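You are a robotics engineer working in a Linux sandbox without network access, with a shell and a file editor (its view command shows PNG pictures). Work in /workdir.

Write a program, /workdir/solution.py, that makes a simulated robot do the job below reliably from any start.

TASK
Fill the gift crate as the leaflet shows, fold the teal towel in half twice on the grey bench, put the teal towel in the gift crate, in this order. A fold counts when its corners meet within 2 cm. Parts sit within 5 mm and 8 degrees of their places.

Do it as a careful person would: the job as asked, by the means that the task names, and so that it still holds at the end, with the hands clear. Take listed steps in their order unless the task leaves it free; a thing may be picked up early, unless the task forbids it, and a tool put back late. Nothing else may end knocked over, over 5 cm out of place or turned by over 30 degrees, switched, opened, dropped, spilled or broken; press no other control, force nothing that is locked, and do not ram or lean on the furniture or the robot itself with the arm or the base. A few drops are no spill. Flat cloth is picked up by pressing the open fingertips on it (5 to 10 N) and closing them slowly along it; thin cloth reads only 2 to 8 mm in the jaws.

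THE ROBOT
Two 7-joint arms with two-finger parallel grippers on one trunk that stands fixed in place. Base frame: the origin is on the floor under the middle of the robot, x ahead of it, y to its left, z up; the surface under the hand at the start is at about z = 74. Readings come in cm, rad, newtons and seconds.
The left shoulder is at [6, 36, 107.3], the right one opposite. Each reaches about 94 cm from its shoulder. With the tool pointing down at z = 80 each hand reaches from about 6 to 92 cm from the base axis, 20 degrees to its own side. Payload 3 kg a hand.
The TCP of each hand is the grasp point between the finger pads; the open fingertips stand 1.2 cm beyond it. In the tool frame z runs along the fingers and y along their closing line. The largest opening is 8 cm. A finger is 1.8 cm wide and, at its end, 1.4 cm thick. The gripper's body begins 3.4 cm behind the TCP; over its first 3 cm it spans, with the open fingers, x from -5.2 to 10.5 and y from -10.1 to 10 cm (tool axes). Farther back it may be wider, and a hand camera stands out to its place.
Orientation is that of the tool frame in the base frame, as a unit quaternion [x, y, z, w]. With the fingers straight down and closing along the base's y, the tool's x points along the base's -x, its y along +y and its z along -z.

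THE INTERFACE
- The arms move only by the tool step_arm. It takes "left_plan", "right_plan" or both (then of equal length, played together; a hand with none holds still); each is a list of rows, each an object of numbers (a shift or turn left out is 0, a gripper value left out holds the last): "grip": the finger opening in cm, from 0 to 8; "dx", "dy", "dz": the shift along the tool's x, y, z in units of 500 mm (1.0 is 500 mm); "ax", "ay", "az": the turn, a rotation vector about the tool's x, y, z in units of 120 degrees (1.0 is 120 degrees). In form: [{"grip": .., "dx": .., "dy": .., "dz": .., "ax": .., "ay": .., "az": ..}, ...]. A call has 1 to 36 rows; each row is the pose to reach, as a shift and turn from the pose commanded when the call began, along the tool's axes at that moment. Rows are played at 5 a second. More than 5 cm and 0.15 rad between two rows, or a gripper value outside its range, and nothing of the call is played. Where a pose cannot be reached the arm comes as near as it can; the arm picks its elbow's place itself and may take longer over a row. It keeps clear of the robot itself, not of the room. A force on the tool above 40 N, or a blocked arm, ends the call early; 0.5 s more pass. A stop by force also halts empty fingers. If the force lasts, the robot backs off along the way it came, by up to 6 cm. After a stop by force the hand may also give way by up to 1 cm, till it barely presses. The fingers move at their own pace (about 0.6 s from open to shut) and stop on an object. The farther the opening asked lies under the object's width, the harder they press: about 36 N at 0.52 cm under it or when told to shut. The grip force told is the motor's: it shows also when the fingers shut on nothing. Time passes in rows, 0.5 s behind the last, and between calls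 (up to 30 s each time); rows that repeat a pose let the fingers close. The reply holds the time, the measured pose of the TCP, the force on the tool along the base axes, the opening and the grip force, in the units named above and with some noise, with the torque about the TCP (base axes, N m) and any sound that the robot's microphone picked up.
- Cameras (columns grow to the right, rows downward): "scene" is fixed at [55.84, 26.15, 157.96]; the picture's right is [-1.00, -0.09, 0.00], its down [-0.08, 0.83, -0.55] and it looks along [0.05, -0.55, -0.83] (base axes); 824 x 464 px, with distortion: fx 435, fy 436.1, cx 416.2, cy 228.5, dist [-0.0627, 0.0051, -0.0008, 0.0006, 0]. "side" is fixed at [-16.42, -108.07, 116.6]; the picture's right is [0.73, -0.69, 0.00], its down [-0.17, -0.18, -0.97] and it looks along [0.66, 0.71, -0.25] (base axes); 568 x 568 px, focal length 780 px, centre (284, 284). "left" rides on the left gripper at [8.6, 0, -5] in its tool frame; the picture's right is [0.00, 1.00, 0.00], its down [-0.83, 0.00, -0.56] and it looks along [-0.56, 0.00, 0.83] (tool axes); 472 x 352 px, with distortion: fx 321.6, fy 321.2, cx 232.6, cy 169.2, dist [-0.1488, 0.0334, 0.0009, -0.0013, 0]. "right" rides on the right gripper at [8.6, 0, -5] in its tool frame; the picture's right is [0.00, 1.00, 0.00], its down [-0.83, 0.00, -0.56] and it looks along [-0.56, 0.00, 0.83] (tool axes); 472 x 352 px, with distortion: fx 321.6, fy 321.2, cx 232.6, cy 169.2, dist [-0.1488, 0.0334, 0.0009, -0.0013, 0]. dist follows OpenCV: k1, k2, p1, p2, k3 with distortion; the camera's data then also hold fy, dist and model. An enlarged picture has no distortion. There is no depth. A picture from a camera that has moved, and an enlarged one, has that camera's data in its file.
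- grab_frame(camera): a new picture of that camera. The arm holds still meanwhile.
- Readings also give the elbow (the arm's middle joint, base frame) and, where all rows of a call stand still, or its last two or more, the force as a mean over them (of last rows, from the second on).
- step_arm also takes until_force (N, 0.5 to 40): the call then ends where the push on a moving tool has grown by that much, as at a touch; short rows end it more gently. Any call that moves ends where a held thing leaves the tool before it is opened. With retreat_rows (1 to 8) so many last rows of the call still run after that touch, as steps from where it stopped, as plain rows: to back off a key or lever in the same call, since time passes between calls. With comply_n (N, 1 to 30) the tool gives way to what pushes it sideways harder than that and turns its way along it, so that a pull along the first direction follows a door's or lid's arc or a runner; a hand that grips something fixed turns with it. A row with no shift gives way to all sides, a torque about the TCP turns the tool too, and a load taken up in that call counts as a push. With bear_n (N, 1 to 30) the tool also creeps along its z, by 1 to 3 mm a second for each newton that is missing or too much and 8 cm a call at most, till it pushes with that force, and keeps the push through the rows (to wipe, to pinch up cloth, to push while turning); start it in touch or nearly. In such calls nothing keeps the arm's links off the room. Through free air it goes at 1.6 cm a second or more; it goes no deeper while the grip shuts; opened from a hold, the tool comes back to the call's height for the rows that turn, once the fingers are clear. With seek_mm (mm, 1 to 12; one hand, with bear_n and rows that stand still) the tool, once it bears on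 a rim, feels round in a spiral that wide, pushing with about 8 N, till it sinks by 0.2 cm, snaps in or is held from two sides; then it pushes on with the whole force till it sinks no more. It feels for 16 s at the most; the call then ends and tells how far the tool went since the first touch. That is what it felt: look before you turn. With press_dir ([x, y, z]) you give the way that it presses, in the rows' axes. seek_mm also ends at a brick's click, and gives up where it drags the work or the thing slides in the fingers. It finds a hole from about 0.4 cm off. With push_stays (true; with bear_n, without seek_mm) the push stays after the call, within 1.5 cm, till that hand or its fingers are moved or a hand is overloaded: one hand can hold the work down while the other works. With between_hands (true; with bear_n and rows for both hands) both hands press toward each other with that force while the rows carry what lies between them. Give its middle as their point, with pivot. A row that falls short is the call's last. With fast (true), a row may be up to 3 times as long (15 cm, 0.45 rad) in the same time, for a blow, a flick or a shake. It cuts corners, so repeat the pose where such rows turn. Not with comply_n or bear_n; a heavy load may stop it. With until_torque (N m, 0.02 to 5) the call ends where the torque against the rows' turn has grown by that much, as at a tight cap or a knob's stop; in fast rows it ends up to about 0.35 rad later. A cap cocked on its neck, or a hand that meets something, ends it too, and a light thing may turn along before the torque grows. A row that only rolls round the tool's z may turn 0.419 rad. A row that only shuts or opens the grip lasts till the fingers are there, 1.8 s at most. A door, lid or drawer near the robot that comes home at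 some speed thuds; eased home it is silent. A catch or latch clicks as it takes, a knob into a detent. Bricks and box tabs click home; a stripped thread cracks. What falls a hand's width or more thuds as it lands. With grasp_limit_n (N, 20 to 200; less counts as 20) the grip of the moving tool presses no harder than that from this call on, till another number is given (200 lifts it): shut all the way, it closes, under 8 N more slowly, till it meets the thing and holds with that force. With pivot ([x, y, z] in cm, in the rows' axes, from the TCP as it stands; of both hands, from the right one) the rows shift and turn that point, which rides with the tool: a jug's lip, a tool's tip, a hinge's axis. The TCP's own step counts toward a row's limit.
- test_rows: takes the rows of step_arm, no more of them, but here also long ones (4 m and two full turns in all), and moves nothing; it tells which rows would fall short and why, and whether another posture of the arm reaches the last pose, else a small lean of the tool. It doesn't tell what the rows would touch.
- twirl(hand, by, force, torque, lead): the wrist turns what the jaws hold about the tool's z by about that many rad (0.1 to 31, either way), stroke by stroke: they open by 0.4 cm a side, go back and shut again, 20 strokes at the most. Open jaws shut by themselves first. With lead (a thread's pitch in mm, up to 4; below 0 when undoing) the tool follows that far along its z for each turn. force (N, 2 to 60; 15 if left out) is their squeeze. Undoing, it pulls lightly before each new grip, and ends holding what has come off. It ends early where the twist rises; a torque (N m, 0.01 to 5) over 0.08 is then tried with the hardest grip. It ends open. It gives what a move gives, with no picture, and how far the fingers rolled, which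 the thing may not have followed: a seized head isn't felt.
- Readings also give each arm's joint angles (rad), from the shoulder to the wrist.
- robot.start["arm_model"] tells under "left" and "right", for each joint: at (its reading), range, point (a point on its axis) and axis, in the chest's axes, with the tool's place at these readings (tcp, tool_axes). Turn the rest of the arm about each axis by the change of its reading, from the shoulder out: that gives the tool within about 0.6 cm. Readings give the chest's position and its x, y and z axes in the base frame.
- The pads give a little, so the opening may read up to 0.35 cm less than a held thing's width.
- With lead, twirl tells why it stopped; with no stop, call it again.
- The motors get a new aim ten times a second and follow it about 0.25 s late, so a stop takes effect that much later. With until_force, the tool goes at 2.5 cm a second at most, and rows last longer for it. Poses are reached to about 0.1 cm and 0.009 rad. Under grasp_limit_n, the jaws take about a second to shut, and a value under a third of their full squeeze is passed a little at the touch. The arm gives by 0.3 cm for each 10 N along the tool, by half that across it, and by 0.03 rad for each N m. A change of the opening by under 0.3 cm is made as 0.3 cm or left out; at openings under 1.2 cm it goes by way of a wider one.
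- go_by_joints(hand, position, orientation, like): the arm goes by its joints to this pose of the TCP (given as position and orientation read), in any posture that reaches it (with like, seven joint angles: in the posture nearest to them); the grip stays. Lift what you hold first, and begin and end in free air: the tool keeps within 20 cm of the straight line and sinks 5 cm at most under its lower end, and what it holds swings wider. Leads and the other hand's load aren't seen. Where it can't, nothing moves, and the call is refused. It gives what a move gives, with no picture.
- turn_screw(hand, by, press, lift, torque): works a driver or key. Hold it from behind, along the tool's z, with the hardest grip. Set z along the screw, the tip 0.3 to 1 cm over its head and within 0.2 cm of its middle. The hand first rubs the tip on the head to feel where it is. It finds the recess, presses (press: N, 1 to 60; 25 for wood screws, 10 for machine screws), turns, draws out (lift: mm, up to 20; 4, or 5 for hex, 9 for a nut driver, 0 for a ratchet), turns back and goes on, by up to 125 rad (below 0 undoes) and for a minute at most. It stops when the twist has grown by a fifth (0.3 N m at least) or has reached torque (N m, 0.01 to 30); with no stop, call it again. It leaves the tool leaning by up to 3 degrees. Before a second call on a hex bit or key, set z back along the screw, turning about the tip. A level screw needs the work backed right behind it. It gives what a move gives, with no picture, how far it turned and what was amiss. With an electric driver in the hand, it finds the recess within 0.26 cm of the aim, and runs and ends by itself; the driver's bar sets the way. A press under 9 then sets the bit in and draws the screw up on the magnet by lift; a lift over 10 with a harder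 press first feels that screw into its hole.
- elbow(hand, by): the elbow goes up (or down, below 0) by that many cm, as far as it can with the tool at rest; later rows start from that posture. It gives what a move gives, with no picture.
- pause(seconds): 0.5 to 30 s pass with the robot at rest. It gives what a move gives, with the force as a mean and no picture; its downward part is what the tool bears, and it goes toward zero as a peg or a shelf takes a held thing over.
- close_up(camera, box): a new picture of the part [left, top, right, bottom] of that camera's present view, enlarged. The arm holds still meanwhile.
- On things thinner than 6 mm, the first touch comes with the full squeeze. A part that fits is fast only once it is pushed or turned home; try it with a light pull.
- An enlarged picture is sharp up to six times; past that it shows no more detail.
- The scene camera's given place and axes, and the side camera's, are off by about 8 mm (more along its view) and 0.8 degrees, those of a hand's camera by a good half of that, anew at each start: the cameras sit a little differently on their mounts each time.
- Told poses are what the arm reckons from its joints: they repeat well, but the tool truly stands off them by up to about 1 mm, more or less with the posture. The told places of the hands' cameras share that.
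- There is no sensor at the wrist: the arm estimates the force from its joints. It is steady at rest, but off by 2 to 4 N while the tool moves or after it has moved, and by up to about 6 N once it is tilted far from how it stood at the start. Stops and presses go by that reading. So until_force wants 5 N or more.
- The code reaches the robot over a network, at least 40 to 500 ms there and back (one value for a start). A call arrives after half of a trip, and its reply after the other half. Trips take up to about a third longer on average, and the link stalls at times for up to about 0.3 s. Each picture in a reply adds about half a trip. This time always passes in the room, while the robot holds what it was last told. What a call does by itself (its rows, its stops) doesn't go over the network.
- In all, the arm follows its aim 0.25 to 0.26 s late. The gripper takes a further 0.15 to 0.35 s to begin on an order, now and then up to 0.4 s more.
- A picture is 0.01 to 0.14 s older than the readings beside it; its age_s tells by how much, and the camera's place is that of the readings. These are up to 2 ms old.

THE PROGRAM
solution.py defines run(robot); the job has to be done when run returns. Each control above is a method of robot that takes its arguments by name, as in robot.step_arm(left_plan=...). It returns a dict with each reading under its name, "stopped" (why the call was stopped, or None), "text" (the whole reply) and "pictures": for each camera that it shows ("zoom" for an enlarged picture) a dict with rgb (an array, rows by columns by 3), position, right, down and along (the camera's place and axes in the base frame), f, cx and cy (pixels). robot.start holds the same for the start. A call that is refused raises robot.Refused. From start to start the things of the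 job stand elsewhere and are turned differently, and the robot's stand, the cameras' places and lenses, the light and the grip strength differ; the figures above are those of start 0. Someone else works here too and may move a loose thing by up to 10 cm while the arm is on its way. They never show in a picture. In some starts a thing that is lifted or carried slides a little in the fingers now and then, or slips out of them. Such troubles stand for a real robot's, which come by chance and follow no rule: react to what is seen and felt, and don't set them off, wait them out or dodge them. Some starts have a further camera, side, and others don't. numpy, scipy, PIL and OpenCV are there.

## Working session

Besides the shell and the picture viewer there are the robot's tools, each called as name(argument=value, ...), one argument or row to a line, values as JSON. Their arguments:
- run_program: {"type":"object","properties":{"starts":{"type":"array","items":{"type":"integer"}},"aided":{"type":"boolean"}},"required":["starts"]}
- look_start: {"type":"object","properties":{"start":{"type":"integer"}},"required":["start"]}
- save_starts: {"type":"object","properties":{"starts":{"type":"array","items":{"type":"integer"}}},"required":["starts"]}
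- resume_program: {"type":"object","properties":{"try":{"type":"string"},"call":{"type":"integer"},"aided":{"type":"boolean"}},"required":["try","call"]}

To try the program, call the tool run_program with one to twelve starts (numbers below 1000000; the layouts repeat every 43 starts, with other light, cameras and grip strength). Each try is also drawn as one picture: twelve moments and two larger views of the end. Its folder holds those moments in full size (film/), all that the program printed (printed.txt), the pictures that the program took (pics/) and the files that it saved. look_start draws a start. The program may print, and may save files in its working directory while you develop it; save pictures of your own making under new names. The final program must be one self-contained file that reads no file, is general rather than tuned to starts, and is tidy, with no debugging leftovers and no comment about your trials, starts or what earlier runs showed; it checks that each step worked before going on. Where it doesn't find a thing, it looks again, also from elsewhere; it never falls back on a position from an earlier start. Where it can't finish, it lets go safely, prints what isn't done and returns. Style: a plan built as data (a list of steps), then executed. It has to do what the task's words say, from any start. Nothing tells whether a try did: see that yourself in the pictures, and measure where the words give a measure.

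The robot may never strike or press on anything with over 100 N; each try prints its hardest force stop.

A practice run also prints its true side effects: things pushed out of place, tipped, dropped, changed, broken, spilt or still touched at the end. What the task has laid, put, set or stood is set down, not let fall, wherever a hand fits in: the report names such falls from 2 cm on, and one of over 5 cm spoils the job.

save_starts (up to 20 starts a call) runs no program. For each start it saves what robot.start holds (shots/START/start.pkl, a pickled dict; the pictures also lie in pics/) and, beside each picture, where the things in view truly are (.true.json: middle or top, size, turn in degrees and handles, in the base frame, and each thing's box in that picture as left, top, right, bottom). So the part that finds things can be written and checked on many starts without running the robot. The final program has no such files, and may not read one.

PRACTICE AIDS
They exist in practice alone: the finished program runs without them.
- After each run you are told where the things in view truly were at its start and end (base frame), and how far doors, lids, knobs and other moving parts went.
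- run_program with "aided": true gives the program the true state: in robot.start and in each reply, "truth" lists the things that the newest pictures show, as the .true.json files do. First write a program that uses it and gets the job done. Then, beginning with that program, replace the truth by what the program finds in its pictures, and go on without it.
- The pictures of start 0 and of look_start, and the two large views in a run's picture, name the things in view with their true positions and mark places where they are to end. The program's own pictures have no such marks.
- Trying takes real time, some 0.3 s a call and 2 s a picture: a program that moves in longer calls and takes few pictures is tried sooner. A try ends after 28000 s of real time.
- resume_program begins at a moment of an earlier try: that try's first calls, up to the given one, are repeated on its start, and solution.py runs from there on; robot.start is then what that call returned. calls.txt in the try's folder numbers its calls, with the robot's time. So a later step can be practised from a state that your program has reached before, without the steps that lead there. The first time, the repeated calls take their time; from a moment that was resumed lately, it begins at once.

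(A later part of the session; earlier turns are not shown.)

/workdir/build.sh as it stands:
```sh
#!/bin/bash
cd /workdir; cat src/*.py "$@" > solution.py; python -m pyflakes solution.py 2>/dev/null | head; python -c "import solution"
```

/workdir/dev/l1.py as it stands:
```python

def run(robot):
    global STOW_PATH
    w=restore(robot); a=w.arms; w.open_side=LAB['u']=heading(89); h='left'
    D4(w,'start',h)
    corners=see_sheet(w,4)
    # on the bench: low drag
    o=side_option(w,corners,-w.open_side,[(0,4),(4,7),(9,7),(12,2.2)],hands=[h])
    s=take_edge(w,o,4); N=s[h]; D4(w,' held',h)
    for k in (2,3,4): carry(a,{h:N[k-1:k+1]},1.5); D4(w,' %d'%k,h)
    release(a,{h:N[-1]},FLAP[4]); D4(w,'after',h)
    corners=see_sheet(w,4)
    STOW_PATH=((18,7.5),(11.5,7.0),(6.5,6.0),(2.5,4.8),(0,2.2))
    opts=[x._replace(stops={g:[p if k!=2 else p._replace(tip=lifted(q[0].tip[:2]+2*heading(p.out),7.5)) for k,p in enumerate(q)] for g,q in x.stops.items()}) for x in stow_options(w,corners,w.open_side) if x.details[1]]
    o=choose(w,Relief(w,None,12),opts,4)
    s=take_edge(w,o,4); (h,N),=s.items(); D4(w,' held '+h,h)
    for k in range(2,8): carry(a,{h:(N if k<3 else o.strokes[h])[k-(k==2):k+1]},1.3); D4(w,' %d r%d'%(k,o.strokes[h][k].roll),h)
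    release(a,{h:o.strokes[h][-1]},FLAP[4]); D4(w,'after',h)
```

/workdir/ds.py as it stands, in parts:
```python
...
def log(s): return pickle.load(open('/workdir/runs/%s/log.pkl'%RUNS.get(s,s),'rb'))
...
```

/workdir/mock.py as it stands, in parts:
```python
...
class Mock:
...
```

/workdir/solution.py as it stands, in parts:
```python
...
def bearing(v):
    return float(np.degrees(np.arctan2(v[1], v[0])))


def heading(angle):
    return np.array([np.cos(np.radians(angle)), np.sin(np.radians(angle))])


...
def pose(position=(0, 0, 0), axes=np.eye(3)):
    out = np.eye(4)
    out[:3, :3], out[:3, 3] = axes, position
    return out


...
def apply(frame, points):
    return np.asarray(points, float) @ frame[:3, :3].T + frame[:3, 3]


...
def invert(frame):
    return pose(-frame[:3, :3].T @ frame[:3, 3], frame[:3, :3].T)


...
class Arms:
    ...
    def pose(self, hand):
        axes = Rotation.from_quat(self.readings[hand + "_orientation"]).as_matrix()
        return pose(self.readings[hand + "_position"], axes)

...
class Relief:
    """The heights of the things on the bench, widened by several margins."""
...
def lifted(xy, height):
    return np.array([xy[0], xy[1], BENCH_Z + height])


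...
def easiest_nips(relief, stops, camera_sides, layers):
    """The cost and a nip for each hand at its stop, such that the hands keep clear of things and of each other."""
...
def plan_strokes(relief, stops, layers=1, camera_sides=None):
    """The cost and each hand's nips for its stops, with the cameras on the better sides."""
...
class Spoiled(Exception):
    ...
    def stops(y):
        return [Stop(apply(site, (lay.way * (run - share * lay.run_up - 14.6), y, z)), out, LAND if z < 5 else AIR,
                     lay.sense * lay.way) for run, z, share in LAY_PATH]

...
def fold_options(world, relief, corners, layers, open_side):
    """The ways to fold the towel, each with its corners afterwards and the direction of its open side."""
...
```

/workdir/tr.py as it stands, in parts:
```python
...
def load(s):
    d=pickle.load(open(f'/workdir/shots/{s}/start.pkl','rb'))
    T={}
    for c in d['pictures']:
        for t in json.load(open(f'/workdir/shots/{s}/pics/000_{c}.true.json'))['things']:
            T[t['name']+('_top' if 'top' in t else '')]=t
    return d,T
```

```bash
cd /workdir && cat runs/042_start1/trace.txt | tail -20; cat runs/042_start1/calls.txt | tail -16 | cut -c1-220; cat tt.sh; cat dev/hook.py
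```

```text
5|367 see L4 area 218 [15.37 15.4 ] gap 1.2 open 0.27 top 78.5 LOG 2
5|367 RESULT fold2 max 2.3 h1.9 [ 0.87 -1.62] [ 1.28 -1.42] [ 0.39 -0.31] z [74.3 74.9 75.5 76.1] 
5|367 chose 0.0 None [('l', -1, 0, 0, -88)] 
7|372 sight [0.27]
11|388 pinch [('left', 0.86, 76.28, 0, 0, 16)]
13|394 Traceback (most recent call last):
  File "solution.py", line 2395, in run
    try: _run(robot)
         ~~~~^^^^^^^
  File "solution.py", line 2330, in run
    s=take_edge(w,o,4); N=s[h]; D4(w,' held',h)
                          ~^^^
TypeError: 'NoneType' object is not subscriptable

13|394 end
163 362.5 s step_arm
164 362.9 s grab_frame
165 363.4 s grab_frame
166 365.0 s step_arm
167 365.3 s grab_frame
168 367.3 s step_arm
169 367.7 s grab_frame
170 369.0 s test_rows
171 371.8 s step_arm
172 372.1 s grab_frame
173 375.5 s step_arm
174 377.2 s step_arm
175 379.0 s step_arm
176 388.2 s step_arm
177 391.3 s step_arm
178 393.5 s step_arm
#!/bin/bash
# tt.sh RUN : compact towel traces
for d in /workdir/runs/$1*; do echo "== $(basename $d)"; grep -v -e 'stock' -e RELOC -e 'sheet err' -e '^.*end$' -e "SHORT \[\]" $d/trace.txt | cut -d' ' -f2- | sed -e 's/see L/L/; s/area //; s/ gap.*LOG /#/; s/RESULT //' -e "s/[][(),']//g; s/left/l/g; s/right/r/g; s/  */ /g" | grep -e "${2:-.}" | cut -c1-${3:-95} | tr '\n' ';' | cut -c1-${4:-1500}; echo; done


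# ---- dev hook
import pickle,time,traceback
np.set_printoptions(suppress=True,precision=2,linewidth=170)
NAMES={'gift card':'gift card','hand cream jar':'hand cream jar','lotion bottle':'small lotion bottle','body wash bottle':'small body wash bottle','shampoo bottle':'small shampoo bottle','nail brush carton':'nail brush carton','scent roller':'scent roller','lip balm':'lip balm','soap carton':'guest soap carton','gift crate':'gift crate','holder':'toiletries holder'}
TR=[];LOG=[];TRUTH={};CTX={'t':0,'n':0,'tag':[]}
def say(*a): TR.append('%d|%.0f '%(CTX['n'],CTX['t'])+' '.join(str(x) for x in a))
def _wrap(owner,name,after=None,tag=True):
    g=globals(); old=getattr(owner,name) if owner else g[name]
    def new(*a,**k):
        if tag: CTX['tag'].append(name)
        try: r=old(*a,**k)
        finally:
            if tag: CTX['tag'].pop()
        if after: after(r,*a,**k)
        return r
    if owner: setattr(owner,name,new)
    else: g[name]=new
def _call(r,s,control,**k):
    CTX['n']+=1; CTX['t']=r.get('time',CTX['t'])
    for t in r.get('truth') or []:
        if 'top' not in t: TRUTH[t['name']]=t
    if r.get('stopped') and 'as much' not in r['stopped']: say('  STOP',CTX['tag'][-1:],r['stopped'][:110],*[(r[h+'_position'],r[h+'_elbow'],r[h+'_wrist_force']) for h in HANDS if h+'_plan' in k and 'seek_mm' not in k and 'left the' not in r['stopped']])
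    if 'out of reach' in r.get('text',''): say('  SHORT',CTX['tag'][-1:])
    if 'seek_mm' in k: say('  SEEK',(r['stopped'] or '')[:80])
_wrap(Arms,'call',_call,False)
def _look(v,w,h): CTX['w']=w; LOG.append(dict(cam=h,tag='/'.join(CTX['tag']),pic=v.picture,T=dict(TRUTH),tool=v.tool,w=w.arms.width(h),t=CTX['t'],n=CTX['n'],mount=v.camera.mount.copy(),poses={b.name:b.pose.copy() for b in w.bodies()}))
_wrap(World,'look',_look,False)
def err(b):
    t=TRUTH.get(NAMES[b.name])
    return 'err %s tilt %.0f/%.0f'%(b.middle-t['centre'],tilt_of(b.pose),t['tilt']) if t and b.pose is not None else 'tilt %.0f'%tilt_of(b.pose) if b.pose is not None else None
def _plan(mv,w,rl,p,held=None,may=True):
    if mv.hold is not None:
        f=lambda F:'tw%d l%d'%(twist(w.packer,F@mv.hold),np.degrees(np.arccos(min(1,-(F@mv.hold)[2,2]))))
        say(p.name[:9],'c%.1f w%.1f'%(mv.cost,mv.width),mv.hold[:3,3]-UP*p.height,f(mv.start),f(mv.goal),('direct' if mv.direct else 'REST')+' REPLAN'*bool(held),'dz%.1f'%(mv.goal[2,3]-w.seat(p)[2,3]))
_wrap(None,'plan_move',_plan)
_wrap(World,'locate',lambda r,w,p:say('  LOCATED',p.name[:9],'crate xy',apply(invert(w.crate.pose),p.middle),'axis',p.pose[:3,2]@w.crate.pose[:3,:3],err(p),'packed'*(p.name in w.packed),'LOG',len(LOG)))
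_wrap(World,'relocate_crate',lambda r,w,h:say('  RELOCATED crate'))
_wrap(World,'confirm',lambda r,w,p,v:r or say('  unconfirmed',CTX['tag'][-1:],p.name[:9],err(p),'LOG',len(LOG)),False)
_wrap(World,'take_stock',lambda r,w:say('stock',w.packer,'worst',max((length(b.middle[:2]-TRUTH[NAMES[b.name]]['centre'][:2]),b.name) for b in w.bodies()) if TRUTH else ''))
_wrap(None,'measure_hold',lambda r,w,p,h,v:(length((r-h)[:3,3])>.4 or abs(r-h)[:3,:3].max()>.04) and say('  hold changed',(r-h)[:3,3],'%.0f deg'%(abs(r-h)[:3,:3].max()*57),err(p)))
_wrap(None,'bring',lambda r,w,rl,p,mv,h:r or say('  LOST',p.name[:9],w.arms.width(w.packer)))
_wrap(None,'pick_up',lambda r,w,p,mv:r is None and say('  not picked'))
_cr=Arms.can_reach
def can_reach(s,goals):
    r=_cr(s,goals)
    if not r: say('  cannot',s.robot.test_rows(**{h+'_plan':s.rows(s.pose(h),p) for h,p in s.paths(goals,shift=40.,turn=1.2).items()})['text'][:130].replace('\n',' '))
    return r
Arms.can_reach=can_reach
#EXTRA
_run=run
def run(robot):
    for t in robot.start.get('truth') or []:
        if 'top' not in t: TRUTH[t['name']]=t
    try: _run(robot)
    except Exception: say(traceback.format_exc()); print(traceback.format_exc()[-300:])
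    finally:
        say('end'); open('trace.txt','w').write('\n'.join(TR)+'\n'); pickle.dump(LOG,open('log.pkl','wb'))
```

```bash
cd /workdir && sed -i 's/^    w=restore(robot); a=w.arms; w.open_side/    THINNEST_HOLD[4]=0.6; w=restore(robot); a=w.arms; w.open_side/' dev/l1.py && ./build.sh dev/state.py dev/lab.py dev/l1.py dev/hook.py dev/towel.py
```

```text
(no output)
```

resume_program(
  try="040_start1",
  call=164,
  aided=true,
)

```text
start 1: the program ran to its end; ended at 444 s after 51 calls; force stops 0; side effects: none; picture: runs/043_start1/film.png
truly, at the start (base frame, cm): gift crate middle [62.8, -23.6, 76.5], turned -91.0 degrees; small shampoo bottle middle [67.9, -50.3, 78.8], turned -92.0 degrees; small body wash bottle middle [73.7, -47.4, 78.8], turned -92.0 degrees; small lotion bottle middle [68.1, -43.9, 78.8], turned -92.0 degrees; hand cream jar middle [51.4, -43.8, 76.6], turned -92.0 degrees; guest soap carton middle [62.3, -46.9, 77.5], turned -92.0 degrees; lip balm middle [46.3, -38.5, 77.3], turned -130.0 degrees; scent roller middle [57.3, -42.5, 78.4], turned -92.0 degrees; nail brush carton middle [57.0, -49.2, 77.0], turned -92.0 degrees; gift card middle [79.0, -47.6, 78.9], turned -92.0 degrees; teal towel middle [62.0, 3.0, 76.3], its own corners [[55.3, 0.0, 76.5], [60.5, 7.3, 74.3], [55.0, 5.0, 74.3], [72.1, -6.2, 74.3]], 24% lying open; grey bench top [83.5, -38.5, 74.0], turned -90.0 degrees; gift crate top [56.3, -23.5, 74.6], turned -91.0 degrees; toiletries holder middle [64.2, -47.0, 75.7], turned -92.0 degrees
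truly, at the end (base frame, cm): gift crate middle [62.8, -23.6, 76.5], turned -91.0 degrees; small shampoo bottle middle [67.9, -50.3, 78.8], turned -92.0 degrees; small body wash bottle middle [73.7, -47.4, 78.8], turned -92.0 degrees; small lotion bottle middle [68.1, -43.9, 78.8], turned -92.0 degrees; hand cream jar middle [51.4, -43.8, 76.6], turned -92.0 degrees; guest soap carton middle [62.3, -46.9, 77.5], turned -92.0 degrees; lip balm middle [46.3, -38.5, 77.3], turned -130.0 degrees; scent roller middle [57.3, -42.5, 78.4], turned -92.0 degrees; nail brush carton middle [57.0, -49.2, 77.0], turned -92.0 degrees; gift card middle [79.0, -47.6, 78.9], turned -92.0 degrees; teal towel middle [56.2, -23.3, 75.9], its own corners [[61.9, -15.5, 75.7], [63.4, -15.3, 75.0], [63.6, -17.2, 76.5], [62.3, -16.1, 76.2]], 25% lying open; grey bench top [83.5, -38.5, 74.0], turned -90.0 degrees; gift crate top [56.3, -23.5, 74.6], turned -91.0 degrees; toiletries holder middle [64.2, -47.0, 75.7], turned -92.0 degrees; gift set leaflet middle [100.0, -34.4, 87.3], turned -94.0 degrees
start [0.9 1.3 0.4] z [0.3 0.9 1.5 2.1] w 8.0
 held [0.9 1.2 0.2] z [0.3 0.9 1.5 2. ] w 0.86
 2 [1.1 1.4 0.4] z [0.3 0.9 1.5 2. ] w 0.83
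 3 [1.1 1.4 0.4] z [0.3 0.9 1.5 2. ] w 0.83
 4 [1.  1.2 0.2] z [0.3 0.9 1.5 2. ] w 0.83
after [1.  1.3 0.2] z [0.3 0.9 1.5 2. ] w 4.51
 held right [1.  1.2 0.1] z [0.3 0.9 1.5 2. ] w 0.93
 2 r0 [ 1.1  1.  -0.2] z [0.3 0.9 1.5 1.9] w 0.91
 3 r0 [ 1.3  0.8 -0.6] z [0.3 0.9 1.4 1.9] w 0.91
 4 r0 [ 0.9  0.4 -0.8] z [0.3 0.8 1.2 1.9] w 0.91
 5 r0 [-0.3 -0.6 -1.1] z [3.1 3.8 4.5 4.7] w 0.91
 6 r0 [-0.  -0.4 -1.2] z [1.  1.6 2.1 2.5] w 0.91
 7 r12 [-0.1 -0.7 -1.8] z [1.  1.7 2.2 2.6] w 0.91
after [-0.2 -0.8 -1.9] z [1.  1.7 2.2 2.5] w 4.46
```

```bash
cd /workdir && ls runs | tail -40 | tr '\n' ' '; ./tt.sh 040 'fold1\|fold2\|crate\|pinch\|sight' 75 1100
```

```text
030_start112 030_start113 031_start0 031_start1 031_start11 031_start18 031_start2 031_start3 031_start36 031_start4 032_start0 032_start2 032_start3 032_start4 033_start11 033_start2 034_start0 034_start1 034_start10 034_start17 034_start29 034_start4 034_start42 034_start5 035_start42 036_start42 037_start10 038_start10 039_start42 040_start0 040_start1 040_start10 040_start17 040_start29 040_start4 040_start42 040_start5 041_start1 042_start1 043_start1 == 040_start0
pinch l 0.83 75.94 0 0 -51 r 0.68 75.8 0 0 80;pinch l 0.7 75.39 0 0 -132 r 0.57 75.48 0 0 -12;sight 0.07 -0.28;pinch l 0.7 75.5 0 0 -79 r 0.39 75.67 0 0 49;sight 0.47 0.27;fold1 -0.09 2.2 -2.07 1.71 z 74.3 75.4 74.3 74.7;sight 0.37;pinch l 0.65 75.71 0 0 26;sight -0.88;fold2 max 3.5 h3.3 1.65 -2.14 0.49 -0.51 -0.8 0.12 z 74.3 74.7 75.4 75.9 ;sight 0.22;pinch l 0.99 76.2 0 0 12;crate max 3.5 h3.5 -2.31 -0.02 0.77 -1.76 -0.84 -0.44 z 74.9 75.5 75.6 75.6;

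== 040_start1
pinch l 0.75 75.98 0 0 -41 r 0.0 75.82 0 0 87;pinch l 0.82 75.81 0 0 -37 r 0.0 75.82 0 0 91;pinch l 0.82 75.84 0 0 -34 r 0.74 75.64 0 0 92;pinch l 0.43 75.44 0 0 -132 r 0.45 75.36 0 0 -12;sight -0.03 -0.03;pinch l 0.62 75.6 0 0 -78 r 0.62 75.47 0 0 49;sight -0.23 -0.23;fold1 -0.62 1.29 -1.62 0.97 z 74.3 74.9 74.3 75. ;sight 0.27;pinch l 0.67 75.77 0 0 26;sight -0.48;fold2 max 2.3 h1.9 0.89 -1.61 1.29 -1.41 0.4 -0.3 z 74.3 74.9 75.5 76.1 ;sight 0.02;pinch l 0.91 76.11 0 0 -163;crate max 2.4 h2.4 0.48 -0.91 0.78 -0.91 -1.09 0.62 z 74.9 75.6 76.2 76.4 -;

== 040_start10
pinch l 0.69 75.98 0 0 -26 r 1.05 75.67 0 0 92;pinch l 0.48 75.49 0 0 -68 r 0.45 75.54 0 6 71;sight -0.23 0.02;pinch l 0.78 75.56 0 0 -84 r 0.33 75.51 0 0 37;sight -0.38 -0.38;fold1 -0.39 1.2 -1.09 0.81 z 74.9 75.2 74.3 74.9;sight -0.03;pinch l 0.96 75.67 0 0 26;sight -0.48;fold2 max 1.8 h1.5 0.79 -1.21 0.8 -0.51 0. 0.1 z 74.3 74.8 75.3 75.7 ;sight 0.07;pinch l 1.47 76.03 0 0 14;crate max 1.6 h0.6 0.11 -0.62 -0.02 -0.1 -0.13 -0.18 z 74.9 75.4 75.9 76.5 ;

== 040_start17
pinch l 0.8 76.12 0 0 -95 r 0.92 75.57 0 6 39;pinch l 0.54 75.39 0 0 -145 r 0.42 76.11 6 6 -23;pinch l 0.28 75.64 0 0 -126 r 0.52 75.49 0 0 12;pinch l 0.42 75.41 0 0 -124 r 0.42 75.69 0 0 5;sight -0.08 -0.33;pinch l 0.66 75.5 0 0 -85 r 0.32 75.71 0 0 50;sight 0.9 0.72;fold1 0.96 1.33 0.06 1.1 z 74.3 74.5 74.3 74.9;

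== 040_start29
pinch l 0.55 76.3 0 6 -127 r 0.85 75.99 0 12 7;pinch l 0.55 75.68 0 0 -48;pinch l 0.74 76.1 0 0 -108 r 0.61 75.44 0 0 37;pinch l 0.52 75.5 0 0 -158 r 0.34 75.61 0 6 -38;sight -0.13 -0.28;pinch l 0.73 75.48 0 0 -122 r 0.43 75.45 0 0 25;sight 0.62 0.97;fold1 -0.4 -0.8 -0.51 -1.3 z 74.3 74.8 74.3 74.9;sight 0.47;pinch l 0.72 75.77 0 0 -22;sight -0.48;fold2 max 2.8 h2.2 0.9 -0.4 0.7 -1.4 -1.2 -1.2 z 74.3 74.6 75.5 76.2 ;

== 040_start4
pinch l 0.59 76.14 0 6 -31 r 0.57 75.71 6 0 96;pinch l 1.19 75.68 0 0 -105 r 0.65 75.43 0 0 29;pinch l 0.46 75.53 0 6 -157 r 0.46 75.72 6 12 -43; SHORT pinch;pinch l 0.43 75.49 0 0 -175 r 0.43 75.64 0 24 -56;sight -0.08 0.22;pinch l 0.62 75.47 0 0 -85 r 0.46 75.41 0 0 45;sight 0.42 0.42;fold1 -0.49 -1.01 0.82 -1.19 z 74.3 75.3 74.3 75.2;sight 0.27;pinch l 0.76 75.77 0 0 5;sight -0.53;fold2 max 4.2 h2.6 1.01 -0.39 0.52 -1.09 -0.26 -2.6 z 74.3 74.7 75.4 77.6 ;

== 040_start42
pinch l 0.83 75.95 0 0 -44 r 0.62 75.94 0 0 72;pinch l 0.81 76.22 0 0 -28;pinch l 0.46 75.43 0 0 -92 r 0.67 75.46 0 0 46;pinch l 1.45 76.0 0 0 -27;pinch l 0.53 75.46 0 0 -60 r 0.85 75.72 0 0 76;pinch l 1.24 75.99 0 0 -33;pinch l 1.47 75.91 0 0 -63;pinch l 0.69 75.68 0 0 -30 r 0.67 76.18 6 -6 99;pinch l 1.22 76.14 0 0 -28;pinch l 0.92 75.7 0 0 -80 r 0.85 75.83 0 0 49;pinch l 0.92 75.95 0 0 -81 r 0.51 75.9 0 0 52;pinch l 0.67 75.96 0 0 -88 r 0.97 75.9 0 0 49;pinch l 0.87 75.94 0 0 -29;pinch l 1.36 76.11 0 0 -59;

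== 040_start5
pinch l 0.84 76.11 0 0 -77 r 1.24 75.39 0 0 53;pinch l 0.48 75.54 0 6 -143 r 0.96 76.01 0 6 -26;pinch l 0.68 75.64 6 0 -175 r 0.42 75.62 0 30 -56;sight 0.12 0.12;pinch l 0.48 75.47 0 0 -85 r 0.62 75.38 0 0 47;sight 0.42 0.77;fold1 -0.53 -0.85 0.8 -1.14 z 74.3 75.3 74.3 75.6;sight 0.27;pinch l 0.84 75.74 0 0 5;sight -0.43;fold2 max 4.6 h2.7 0.84 -0.43 0.26 -0.68 -0.79 -2.57 z 74.3 74.8 75.4 78. ;sight 0.27;pinch l 1.16 76.13 0 0 17;crate max 3.7 h2.1 0.92 -1.29 -0.59 -0.41 -1.17 -1.72 z 74.9 75.6 76. 77.9 ;
```

```bash
cd /workdir && cat mock.py | cut -c1-260; cat mk.sh mklab.py; ./tt.sh 040_start4 'chose\|option\|site\|STOP' 100 900; ./tt.sh 040_start29 'chose\|option\|site' 100 900;  ./tt.sh 040_start17 'chose\|option\|site' 100 900
```

```text
"""Kinematic mock: python mock.py start [drop spec]"""
import sys,time,numpy as np,cv2,pickle
import solution as S
from solution import *
from ds import true_bodies,NAMES
from tr import load
COL={'red':(170,40,40),'pink':(200,130,170),'purple':(90,50,150),'blue':(50,110,170),'green':(25,95,55),'insert':(75,105,78),'yellow':(190,175,60),'cap':(190,170,115),'wood':(180,145,100),'orange':(190,100,45),'white':(215,215,215),'black':(35,35,35),'holder':
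class Mock:
    class Refused(Exception): pass
    def __init__(s,n,falls={}):
        st,T=load(n); s.start=st; s.B=true_bodies(T); s.falls=dict(falls); s.t=0; s.held=None; s.calls=0; s.pics=[]
        A=Arms(s); s.P={h:A.pose(h) for h in HANDS}; s.W={h:8. for h in HANDS}; s.pic0=st['pictures']['left']; s.rng=np.random.default_rng(n)
        c=np.array(T['teal towel']['centre'][:2]); s.cloth=c+np.array([[-4,11],[-7,2],[-5,-6],[-1,-9],[4,-4],[10,-8],[12,-6],[6,3]]); s.stage=0; s.nip={}; s.pin={}
    def reply(s,stopped=None,text=''):
        s.calls+=1; r=dict(stopped=stopped,text=text,time=s.t,pictures={})
        for h in HANDS: r.update({h+'_position':s.P[h][:3,3].tolist(),h+'_orientation':Rotation.from_matrix(s.P[h][:3,:3]).as_quat().tolist(),h+'_width':s.W[h],h+'_wrist_force':(unit((s.P[other(h)]-s.P[h])[:3,3])*max(0,length((s.P['left']-s.P['right'])[:3,3])-
        return r
    def goal(s,base,row): return base@pose(np.array([row.get(k,0) for k in('dx','dy','dz')])*50,spin(np.array([row.get(k,0) for k in('ax','ay','az')])*np.radians(120)))
    def test_rows(s,**k):
        for h in HANDS:
            for row in k.get(h+'_plan',[]):
                assert len(k[h+'_plan'])<=36,len(k[h+'_plan'])
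                if spare_reach(h,s.goal(s.P[h],row))<0: return {'rows that would fall short':1,'text':''}
        return {}
    def go_by_joints(s,**k): raise s.Refused('no')
    def pause(s,seconds): return s.reply()
    def step_arm(s,**k):
        for h in HANDS:
            base=s.P[h]; rows=k.get(h+'_plan',[]); assert len(rows)<=36
            for row in rows:
                g=s.goal(base,row); d=invert(s.P[h])@g; s.t+=.2
                assert length(d[:3,3])<5 and length(spin_vector(d[:3,:3]))<.15,(length(d[:3,3]),length(spin_vector(d[:3,:3])))
                if spare_reach(h,g)<0: return s.reply(None,'out of reach')
                if h in s.nip and g[2,3]>83: s.before=np.mean([s.P[q][:2,3] for q in s.nip if q==h],0); s.before=s.before-(s.before-np.mean([s.P[q][:2,3] for q in s.nip],0))@np.outer(unit(g[:2,0]),unit(g[:2,0]))
                s.P[h]=g
                if 'grip' in row:
                    w=row['grip']
                    if h in s.nip:
                        if w>1: del s.nip[h]; s.last=getattr(s,'last',{}); s.last[h]=g[:2,3]; s.let=True
                        else: w=s.W[h]
                    elif w<.1 and g[2,3]<78.5 and cv2.pointPolygonTest(s.cloth.astype(np.float32),tuple(g[:2,3].astype(float)),True)>-3: s.nip[h]=1; s.pin[h]=g[:2,3]; w=[.5,.5,.5,.9,1.5][min(s.stage,4)]; s.last={}
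                    s.low=getattr(s,'low',{})
                    if s.held and s.held[0]==h:
                        if w>s.W[h]: s.release()
                        else: w=s.W[h]
                    elif w<.1:
                        for n in PARTS:
                            b=s.B[n]; y=np.arange(-4,4,.02); m=max((b.distance(apply(g,np.c_[y*0+x,y,y*0+z]))<0).sum() for x in np.arange(-.88,.9,.22) for z in(-.5,.3,1.18))*.02
                            if m and b.distance(g[:3,3])<1.6: s.held=(h,b,invert(g)@b.pose); w=m; s.t0=s.t
                    s.W[h]=w
                pts=apply(g,hand_skin(round(s.W[h],1)))
                for b in s.B.values():
                    if b.distance(g[:3,3])<15 and not(s.held and b is s.held[1]) and b.distance(pts).min()<-.1: print('   HIT hand',b.name,round(b.distance(pts).min(),2))
                if s.held and s.held[0]==h:
                    b=s.held[1]; b.pose=g@s.held[2]
                    if s.falls.get(b.name) and s.t-s.t0>2: s.fall(b); s.W[h]=0; return s.reply('the held thing left the tool')
                    if k.get('until_force'):
                        c=s.B['gift crate']; seat=c.pose@pose(PARTS[b.name].seat); low=apply(b.pose,skin_of(b.name)[0])[:,2].min()
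                        floor=seat[2,3] if length((seat-b.pose)[:2,3])<.5 else 74.6 if c.distance(np.append(b.pose[:2,3],74.3))<0 else 74
                        if low<floor: s.P[h]=shifted(g,UP*(floor-low)); b.pose=s.P[h]@s.held[2]; return s.reply('force')
        if getattr(s,'let',0) and not s.nip:
            s.let=False; s.before=getattr(s,'before',np.zeros(2)); s.stage+=1; L=list(s.last.values()); m=np.mean(L,0); h=list(s.last)[0]; y=unit(s.P[h][:2,1]); d=y*np.sign(y@(m-s.before)); n=normal_of(d)
            deep,wide,off=[(22,29.7,0),(29.7,29.7,0),(13.8,29.7,0),(15.5,13.8,0),(15.5,13.8,0)][min(s.stage,5)-1]
            s.cloth=np.array([m+d*a+n*b for a,b in((4.5,wide/2),(4.5,-wide/2),(4.5-deep,-wide/2),(4.5-deep,wide/2))]); print('   cloth',s.stage,s.cloth.mean(0),'t %.0f'%s.t)
        s.t+=.6; return s.reply()
    def fall(s,b):
        s.held=None; x,y,z,yaw,tilt,roll=s.falls.pop(b.name); R=about('z',yaw)@about('y',tilt)@about('z',roll)
        b.pose=pose(apply(s.B['gift crate'].pose,(x,y,0)),R)@pose(-UP*b.height/2); b.pose[2,3]+=74+z-apply(b.pose,skin_of(b.name)[0])[:,2].min(); print('   FALL',b.name)
    def release(s):
        b=s.held[1]; s.held=None; seat=s.B['gift crate'].pose@pose(PARTS[b.name].seat); e=invert(seat)@b.pose
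        print('   release',b.name,e[:3,3].round(2),'tilt %.1f'%tilt_of(e),'t %.0f'%s.t)
        if length(e[:2,3])<.5: b.pose=standing(seat[:3,3],seat[2,3],yaw_of(b.pose))
    def grab_frame(s,camera):
        g=s.P[camera]; R=g[:3,:3]; p={k:s.pic0[k] for k in('f','fy','cx','cy','dist')}
        p.update(position=apply(g,LENS),right=R[:,1],down=R@unit([-.83,0,-.56]),along=R@unit([-.56,0,.83]),rgb=np.full((352,472,3),128,np.uint8))
        v=View(p,Camera(),g,s.W[camera]); px=np.stack(np.meshgrid(np.arange(472),np.arange(352)),-1).reshape(-1,2); rays=v.rays(px); B=list(s.B.values())
        d,c,o=cast(B+[make_hand(s.W[camera],g,.01)],v.position,rays); im=np.zeros((len(c),3))
        for n in np.unique(c): im[c==n]=COL[n]
        X=v.position+rays*d[:,None]
        for i,b in enumerate(B):
            m=np.flatnonzero(o==i); L=apply(invert(b.pose),X[m])
            if not len(m): continue
            im[m]*=(.8+.2*(b.distance(X[m]+UP*.05)>.03))[:,None]
            for r in b.rims:
                q=np.abs(L-r.centre); ins=((np.hypot(q[:,0],q[:,1])<r.half[0]) if r.round else (q[:,:2]<r.half[:2]).all(1))&(q[:,2]<.3); im[m[ins]]*=.7
            if b.name in SEAM: im[m[L[:,2]>b.height-SEAM[b.name]]]+=12
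            elif b.name in PARTS and not b.round: im[m[(L[:,2]>b.height*.55)&(L[:,2]<b.height*.9)&(np.sin(L[:,1]*9)>.5)&(abs(L[:,1])<2.2)]]*=.4
        Y=v.on_level(px,74.3+.5*(s.stage>2))[:,:2]; M=cv2.fillPoly(np.zeros((3000,3000),np.uint8),[np.round((s.cloth+(0,70))*20).astype(np.int32)],1); q=np.clip(np.round((Y+(0,70))*20).astype(int),0,2999); im[(M[q[:,1],q[:,0]]>0)&((c=='bench')|((c=='wood')&(X[
        p['rgb']=np.clip(cv2.GaussianBlur(im.reshape(352,472,3),(0,0),.6)+s.rng.normal(size=(352,472,3))*2,0,255).astype(np.uint8); s.pics.append(p['rgb'])
        r=s.reply(); r['pictures']={camera:p}; del r['time']; return r
if __name__=='__main__':
    np.set_printoptions(suppress=True,precision=2,linewidth=170)
    m=Mock(int(sys.argv[1]),eval(sys.argv[2]) if len(sys.argv)>2 else {}); t0=time.time()
    old=S.plan_move
    def pm(w,rl,p,*a):
        t=time.time(); mv=r=old(w,rl,p,*a)
        if mv.hold is not None:
            f=lambda F:'tw%d l%d'%(twist(w.packer,F@mv.hold),np.degrees(np.arccos(-(F@mv.hold)[2,2])))
            print(p.name[:8],'c%.1f w%.1f'%(mv.cost,mv.width),'tcp',(mv.hold[:3,3]-UP*p.height),f(mv.start),f(mv.goal),'direct' if mv.direct else 'REST','dz%.1f'%(mv.goal[2,3]-w.seat(p)[2,3]),'%.1fs'%(time.time()-t))
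        return r
    S.plan_move=pm
    try: S.run(m)
    finally: print('calls',m.calls,'pics',len(m.pics),'%.0fs'%(time.time()-t0)); cv2.imwrite('v/m.png',np.hstack(m.pics[-3:])[...,::-1])
#!/bin/bash
# mk.sh LINES start...
n=$1; shift
for s in "$@"; do (mkdir -p /tmp/m$s/v; cd /tmp/m$s; OMP_NUM_THREADS=1 timeout 550 python /workdir/mock.py $s 2>&1 | grep -v cloth | tail -n 3 | cut -c1-200; grep -v -e 'sheet err' -e RESULT -e stock -e sight trace.txt | cut -d' ' -f2- | sed 's/open.*//' | cut -c1-130 | head -$n )  > /tmp/m$s.out & done; wait
for s in "$@"; do echo == $s; cat /tmp/m$s.out; done
import sys,pickle,re,numpy as np
run=sys.argv[1]; L=pickle.load(open(f'runs/{run}/log.pkl','rb')); t=open(f'runs/{run}/trace.txt').read()
m=re.search(r'site \[(.*?)\] (\S+) front \[(.*?)\] (\S+)',t); f=lambda s:[float(x) for x in s.split()]
mounts={l['cam']:l['mount'].tolist() for l in L}; packer=re.search(r'stock (\w+)',t).group(1)
open('dev/state.py','w').write(f'''
def restore(robot):
    w=World(Arms(robot)); w.packer={packer!r}
    for h,m in {mounts}.items(): w.cameras[h].mount=np.array(m); w.cameras[h].calibrated=True
    P={ {k:v.round(4).tolist() for k,v in L[-1]['poses'].items()} }
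    for b in (w.crate,w.holder,*w.parts.values()): b.pose=np.array(P[b.name]) if b.name in P else None
    w.front=standing({f(m.group(3))},BENCH_Z,{m.group(4)}); w.site=w.front@standing({f(m.group(1))},0,{m.group(2)}); w.towel_spot=w.site[:2,3]
    return w
''')
== 040_start4
site 18. 37. 0 front 43.85 -15.69 -0.3 True True;chose -8.0 -1 -1 1.0 l -1 24 0 179 r 1 24 0 179 ;chose -21.2 -1 1 6.0 l 1 24 0 179 r -1 24 0 179 ;chose -14.7 -1 1 6.0 l 1 24 0 179 r -1 24 0 179 ;chose -17.6 -1 -1 6.0 l -1 24 0 179 r 1 24 0 179 ;chose 2.5 far -1 l -1 24 0 0 r 1 6 12 0 drag 4;chose 20.3 far -91 l 1 12 0 -90 drag 0;no option;

== 040_start42
site 23. 37. 0 front 29.89 -17.91 -2.0 True True;chose -11.2 -1 1 6.0 l 1 24 0 178 r -1 24 0 178 ; STOP carry stopped in row 10 l hand: the arm was blocked forearm on something outside; the commande; STOP put_down stopped in row 2 l hand: the arm was blocked; the commanded pose is now the measured ; STOP put_down stopped in row 2 l hand: the arm was blocked forearm on something outside; the comman;chose -11.6 -14.84 4.97 l 1 24 0 178 r -1 24 0 178 ;chose 0.0 None l -1 0 0 225 ;chose -18.5 -1 1 6.0 l 1 24 0 178 r -1 24 0 178 ; STOP carry stopped in row 7 l hand: the arm was blocked; the commanded pose is now the measured one; STOP put_down stopped in row 2 l hand: the arm was blocked; the commanded pose is now the measured ; STOP put_down stopped in row 1 l hand: the arm was blocked; the commanded pose is now the measured ; STOP put_down stopped in row 3 l hand: the arm was blocked; the c

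== 040_start29
site 23. 37. -0 front 22.75 5.58 -1.0 True True;chose -7.1 -1 -1 1.0 l -1 24 18 178 r 1 24 6 178 ;chose -12.5 9.76 -0.75 l -1 24 6 178 r 1 24 0 178 ;chose 0.0 None l 1 0 0 45 ;chose -17.5 -1 -1 6.0 l -1 24 0 178 r 1 24 0 178 ;chose -15.6 -1 1 1.0 l 1 24 0 178 r -1 24 0 178 ;chose 3.9 far 0 l -1 24 0 0 r 1 12 18 0 drag 8;chose 20.0 far -90 l 1 24 0 -89 drag 0;no option;

== 040_start17
site 18. 37. -0 front 53.58 -19.55 -0.2 True True;chose -5.9 -1 -1 1.0 l -1 24 6 179 r 1 24 0 179 ;chose -8.4 -1 1 1.0 l 1 24 0 179 r -1 24 0 179 ;chose -12.4 -1 -1 1.0 l -1 24 0 179 r 1 24 0 179 ;chose -17.1 -1 1 1.0 l 1 24 0 179 r -1 24 0 179 ;chose 5.2 far -2 l -1 24 0 -1 r 1 12 12 -1 drag 12;no option;
```

```bash
cd /workdir && sed -n 1,130p src/d_world.py
```

```text
# ---------------------------------------------------------------- what stands where

SEARCH_LEVELS = (0.0, HOLDER_FLOOR, 1.0, HOLDER_TOP, INSERT_TOP)


class World:
    """The things on the bench as they were last seen, and the ways of looking for them."""

    def __init__(self, arms):
        self.arms, self.cameras = arms, {hand: Camera() for hand in HANDS}
        self.crate, self.holder = make_crate(), make_holder()
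        self.parts = {name: Body(name, part.solids) for name, part in PARTS.items()}
        self.packed, self.misses, self.packer, self.just_found = set(), [], None, None
        self.front = self.site = self.towel_spot = self.open_side = self.skew = None

    def bodies(self, but=None):
        things = (self.crate, self.holder, *self.parts.values())
        return [body for body in things if body.pose is not None and not (but and body.name == but.name)]

    def bench(self):
        """A frame under the crate's middle whose x points to the back of the bench."""
        yaw, place = yaw_of(self.crate.pose), self.crate.pose[:3, 3]
        yaw += 180 * (abs(wrap(yaw - bearing(place))) > 90)
        if self.holder.pose is not None:
            yaw += wrap(yaw_of(self.holder.pose) - yaw, 180) / 2
        return standing(place, BENCH_Z, yaw)

    def leaflet(self):
        """A leaning board in front of where the leaflet stands, behind the crate and the holder."""
        bench = self.bench()
        back = max(apply(invert(bench) @ body.pose, [(-end, 0, 0), (end, 0, 0)])[:, 0].max()
                   for body, end in ((self.crate, 17.3), (self.holder, 16.0)) if body.pose is not None)
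        board = box((0, 20), (-62, 28), (0, 33), "bench")
        return Body("leaflet", [board], bench @ pose((back + 3.0, 0, 0), about("y", 36)))

    def on_bench(self, origin, rays):
        """Which rays meet the part of the bench where the job's things can be."""
        hits = origin + rays * (BENCH_Z - origin[2]) / np.minimum(rays[:, 2:], -1e-3)
        x, y, _ = apply(invert(self.bench()), hits).T
        return (np.abs(x) < 34) & (np.abs(y) < 65)

    def seat(self, part):
        return self.crate.pose @ pose(PARTS[part.name].seat)

    def is_seated(self, part):
        off = invert(self.seat(part)) @ part.pose
        turned = 0 if part.round else abs(wrap(yaw_of(off), 180))
        return length(off[:2, 3]) < 0.6 and abs(off[2, 3]) < 0.45 and max(tilt_of(off), turned) < 7

    def note(self, part):
        """Parts in their places ride with the crate from now on."""
        self.packed.discard(part.name)
        if self.is_seated(part):
            self.packed.add(part.name)
            part.pose = self.seat(part)

    def put_crate(self, frame):
        self.crate.pose = frame
        for name in self.packed:
            self.parts[name].pose = self.seat(self.parts[name])

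    def parking(self, hand):
        place = (46, min(self.crate.pose[1, 3] + 52, 46), 111) if hand == "left" else (42, -56, 111)
        return pose(place, tool_axes(0))

    def park(self, hand):
        """Takes the open hand up and out of the other's way."""
        if length((self.arms.pose(hand) - self.parking(hand))[:3, 3]) > 3:
            self.arms.travel(hand, self.parking(hand), 8)
            self.arms.unwind(hand)

    # ------------------------------------------------------------ looking

    def look(self, hand):
        picture = self.arms.call("grab_frame", camera=hand)["pictures"][hand]
        return View(picture, self.cameras[hand], self.arms.pose(hand), self.arms.width(hand))

    def look_around(self, hand, target, distance, turns, steepest=-20):
        views = []
        for turn in turns:
            self.arms.travel(hand, viewpoint(hand, target, distance, turn, steepest))
            views.append(self.look(hand))
        return views

    def survey(self):
        """Finds the crate, the holder and the parts."""
        for reach, side, pitch in ((44, 22, -8), (46, 16, 15), (34, 30, -20)):
            views = []
            for hand, y in zip(HANDS, (side, -side)):
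                self.arms.travel(hand, pose((reach, y, 114), tool_axes(0, pitch)), 8)
                views.append(self.look(hand))
            if self.find_crate(views):
                middle = apply(self.bench(), (0, -11, 0))
                self.packer = min(HANDS, key=lambda hand: length(middle - SHOULDER[hand]))
                self.park(other(self.packer))
                if self.calibrate(self.packer, views):
                    break
        else:
            raise Failed("the crate was not found")
        self.take_stock()

    def find_crate(self, views):
        found = search(self.crate, views, [], lambda origin, rays: 1, [0.0], False)
        if found and found[0][1] > 50 * len(views):
            self.put_crate(found[0][0])
            return True
        return False

    def calibrate(self, hand, earlier=()):
        """Learns how the hand's camera sits on its mount from views of the crate."""
        camera, middle = self.cameras[hand], self.crate.pose[:3, 3] + UP * 3
        turns = (-65, 0, 65) if hand == self.packer else SIGN[hand] * np.array((-70, -25, 20))
        views = self.look_around(hand, middle, 38, turns)
        views += self.look_around(hand, apply(self.bench(), (0, -16, 4)), 42, (35, -35)) * (hand == self.packer)
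        earlier = [view for view in earlier if view.camera is camera]
        for chosen in (views + earlier, views):
            camera.mount = np.zeros(6)
            share = align(self.crate, chosen, self.bodies(self.crate), freedom(self.crate.pose),
                          (2, 1, 0.5, 0.25, 0.25), camera)
            self.put_crate(self.crate.pose)
            camera.calibrated = share > 0.65
            if camera.calibrated or not self.find_crate(views):
                break
        return camera.calibrated

    def follow_crate(self, views):
        """Brings the crate's pose up to date if it is near where it was."""
        crate = self.crate.at(self.crate.pose)
        share = align(crate, views, self.bodies(crate), freedom(crate.pose, slide=0.5, turn=0.03))
        if share > 0.4:
```

```bash
cd /workdir && cat > off.py <<'E'
"""offline planning: from off import *; w,L=world('040_start4')"""
import sys,pickle,re,numpy as np,subprocess
import solution as S
from solution import *
from mock import Mock
np.set_printoptions(suppress=True,precision=1,linewidth=170)
def world(run):
    subprocess.run(['python','mklab.py',run]); g=dict(vars(S)); exec(open('dev/state.py').read(),g)
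    m=Mock(int(run.split('start')[1])); w=g['restore'](m)
    return w,pickle.load(open(f'runs/{run}/log.pkl','rb'))
def rect(points):
    c=cv2.boxPoints(cv2.minAreaRect(points.astype(np.float32))); return c[::1 if cv2.contourArea(c,True)>0 else -1].astype(float)
E
./build.sh; cat > t_w.py <<'E'
from off import *
for run in ('040_start4','040_start29','040_start17'):
    w,L=world(run); o=[l for l in L if l.get('layers')==2][-1]; c=rect(o['outline']); print(run,apply(invert(w.front),[lifted(p,0) for p in c])[:,:2].tolist().__repr__()[:0],c.ravel(),w.crate.pose[:2,3])
    w.open_side=heading(0); rl=Relief(w,None,12)
    for op in fold_options(w,rl,c,2,w.open_side):
        cost,s=plan_strokes(rl,op.stops,2); h=list(op.stops)[0]
        print(h,'far %.0f'%bearing(op.details[1]),op.details[0].mean(0),'%.1f %.1f'%(op.cost,cost),[('%.1f'%min(easiest_nips(rl,{h:st},(sd,),2)[0] for sd in (1,-1))) for st in op.stops[h]] if not s else '')
E
python t_w.py
```

```text
040_start4  [58.7  4.  73.7  3.9 73.8 34.6 58.8 34.7] [ 65.6 -15.3]
left far 90 [66.3 27. ] 20.0 inf ['inf', '0.0', '0.0', '0.0', '0.0', '0.0', '0.0', '0.0']
left far 90 [66.3 23. ] 21.3 inf ['inf', '0.0', '0.0', '0.0', '0.0', '0.0', '0.0', '0.0']
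left far 90 [66.3 19. ] 22.7 inf ['inf', '0.0', 'inf', '0.0', '0.0', '0.0', '0.0', '0.0']
left far 90 [66.3 15. ] 24.0 inf ['inf', '0.0', 'inf', '0.0', '0.0', '0.0', '0.0', '0.0']
right far 90 [66.3 27. ] 20.0 inf ['inf', '0.0', '0.0', '0.0', '0.1', '0.6', 'inf', 'inf']
right far 90 [66.3 23. ] 21.3 inf ['inf', '0.0', '0.0', '0.0', '0.1', '0.3', '5.4', 'inf']
right far 90 [66.3 19. ] 22.7 inf ['inf', '0.0', 'inf', '0.0', '0.0', '0.1', '3.1', '3.8']
right far 90 [66.3 15. ] 24.0 inf ['inf', '0.0', 'inf', '0.0', '0.0', '0.0', '1.3', '2.1']
left far -90 [66.3 11.6] 20.0 inf ['0.0', '0.0', '0.0', '0.0', '0.0', '0.0', '0.0', 'inf']
left far -90 [66.3 15.6] 21.3 0.0 
left far -90 [66.3 19.6] 22.7 0.0 
left far -90 [66.3 23.6] 24.0 0.0 
right far -90 [66.3 11.6] 20.0 inf ['inf', 'inf', 'inf', '0.8', '0.1', '0.0', '0.0', 'inf']
right far -90 [66.3 15.6] 21.3 inf ['inf', 'inf', 'inf', '2.1', '0.3', '0.1', '0.0', '0.0']
right far -90 [66.3 19.6] 22.7 inf ['inf', 'inf', 'inf', 'inf', '0.6', '0.2', '0.0', '0.0']
right far -90 [66.3 23.6] 24.0 inf ['inf', 'inf', 'inf', 'inf', '1.4', '0.4', '0.1', '0.1']
040_start29  [39.8 57.6 40.1 27.3 55.1 27.5 54.9 57.8] [44.5  5.5]
left far 90 [47.4 50.1] 20.0 0.0 
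left far 90 [47.4 46.1] 21.3 0.0 
left far 90 [47.5 42.1] 22.7 0.0 
left far 90 [47.5 38.1] 24.0 inf ['0.0', '0.0', 'inf', '0.0', '0.0', '0.0', '0.0', '0.0']
right far 90 [47.4 50.1] 20.0 inf ['0.6', '0.1', '0.0', '0.1', '1.1', 'inf', 'inf', 'inf']
right far 90 [47.4 46.1] 21.3 inf ['0.6', '0.1', '0.0', '0.0', '0.4', 'inf', 'inf', 'inf']
right far 90 [47.5 42.1] 22.7 inf ['0.6', '0.1', '0.0', '0.0', '0.1', '1.0', 'inf', 'inf']
right far 90 [47.5 38.1] 24.0 inf ['0.6', '0.1', 'inf', '0.0', '0.0', '0.4', 'inf', 'inf']
left far -90 [47.5 35. ] 20.0 0.0 
left far -90 [47.5 39. ] 21.3 0.0 
left far -90 [47.5 43. ] 22.7 0.0 
left far -90 [47.4 47. ] 24.0 0.0 
right far -90 [47.5 35. ] 20.0 inf ['inf', 'inf', 'inf', 'inf', '0.9', '0.1', '0.0', '0.0']
right far -90 [47.5 39. ] 21.3 inf ['inf', 'inf', 'inf', 'inf', 'inf', '0.5', '0.0', '0.0']
right far -90 [47.5 43. ] 22.7 inf ['inf', 'inf', 'inf', 'inf', 'inf', '1.4', '0.9', '0.6']
right far -90 [47.4 47. ] 24.0 inf ['inf', 'inf', 'inf', 'inf', 'inf', 'inf', 'inf', 'inf']
040_start17  [59.7 32.1 59.9  1.7 75.   1.8 74.8 32.2] [ 74.8 -19. ]
left far 90 [67.3 24.5] 4.5 inf ['inf', '0.0', '0.0', '0.0', '0.0', '0.0', '0.0', '0.0']
left far 90 [67.3 20.5] 5.8 inf ['inf', '0.0', '0.0', '0.0', '0.0', '0.0', '0.0', '0.0']
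left far 90 [67.4 16.5] 7.1 inf ['inf', '0.0', '0.4', '0.0', '0.0', '0.0', '0.0', '0.0']
left far 90 [67.4 12.5] 8.5 inf ['inf', '0.0', 'inf', '0.0', '0.0', '0.0', '0.0', '0.0']
right far 90 [67.3 24.5] 4.5 inf ['inf', '0.0', '0.0', '0.0', '0.1', '0.5', 'inf', 'inf']
right far 90 [67.3 20.5] 5.8 inf ['inf', '0.0', '0.0', '0.0', '0.0', '0.2', '4.0', '5.5']
right far 90 [67.4 16.5] 7.1 inf ['inf', '0.0', '0.4', '0.0', '0.0', '0.1', '2.5', '3.1']
right far 90 [67.4 12.5] 8.5 inf ['inf', '0.0', 'inf', '0.0', '0.0', '0.0', '1.0', '1.4']
left far -90 [67.4  9.3] 5.7 0.6 
left far -90 [67.4 13.3] 7.1 0.0 
left far -90 [67.3 17.3] 8.4 0.0 
left far -90 [67.3 21.3] 9.7 0.0 
right far -90 [67.4  9.3] 5.7 inf ['inf', 'inf', '1.8', '0.6', '0.1', '0.0', '0.0', '0.5']
right far -90 [67.4 13.3] 7.1 inf ['inf', 'inf', 'inf', '1.5', '0.2', '0.0', '0.0', '0.0']
right far -90 [67.3 17.3] 8.4 inf ['inf', 'inf', 'inf', 'inf', '0.5', '0.1', '0.0', '0.0']
right far -90 [67.3 21.3] 9.7 inf ['inf', 'inf', 'inf', 'inf', '0.9', '0.3', '0.1', '0.1']
```

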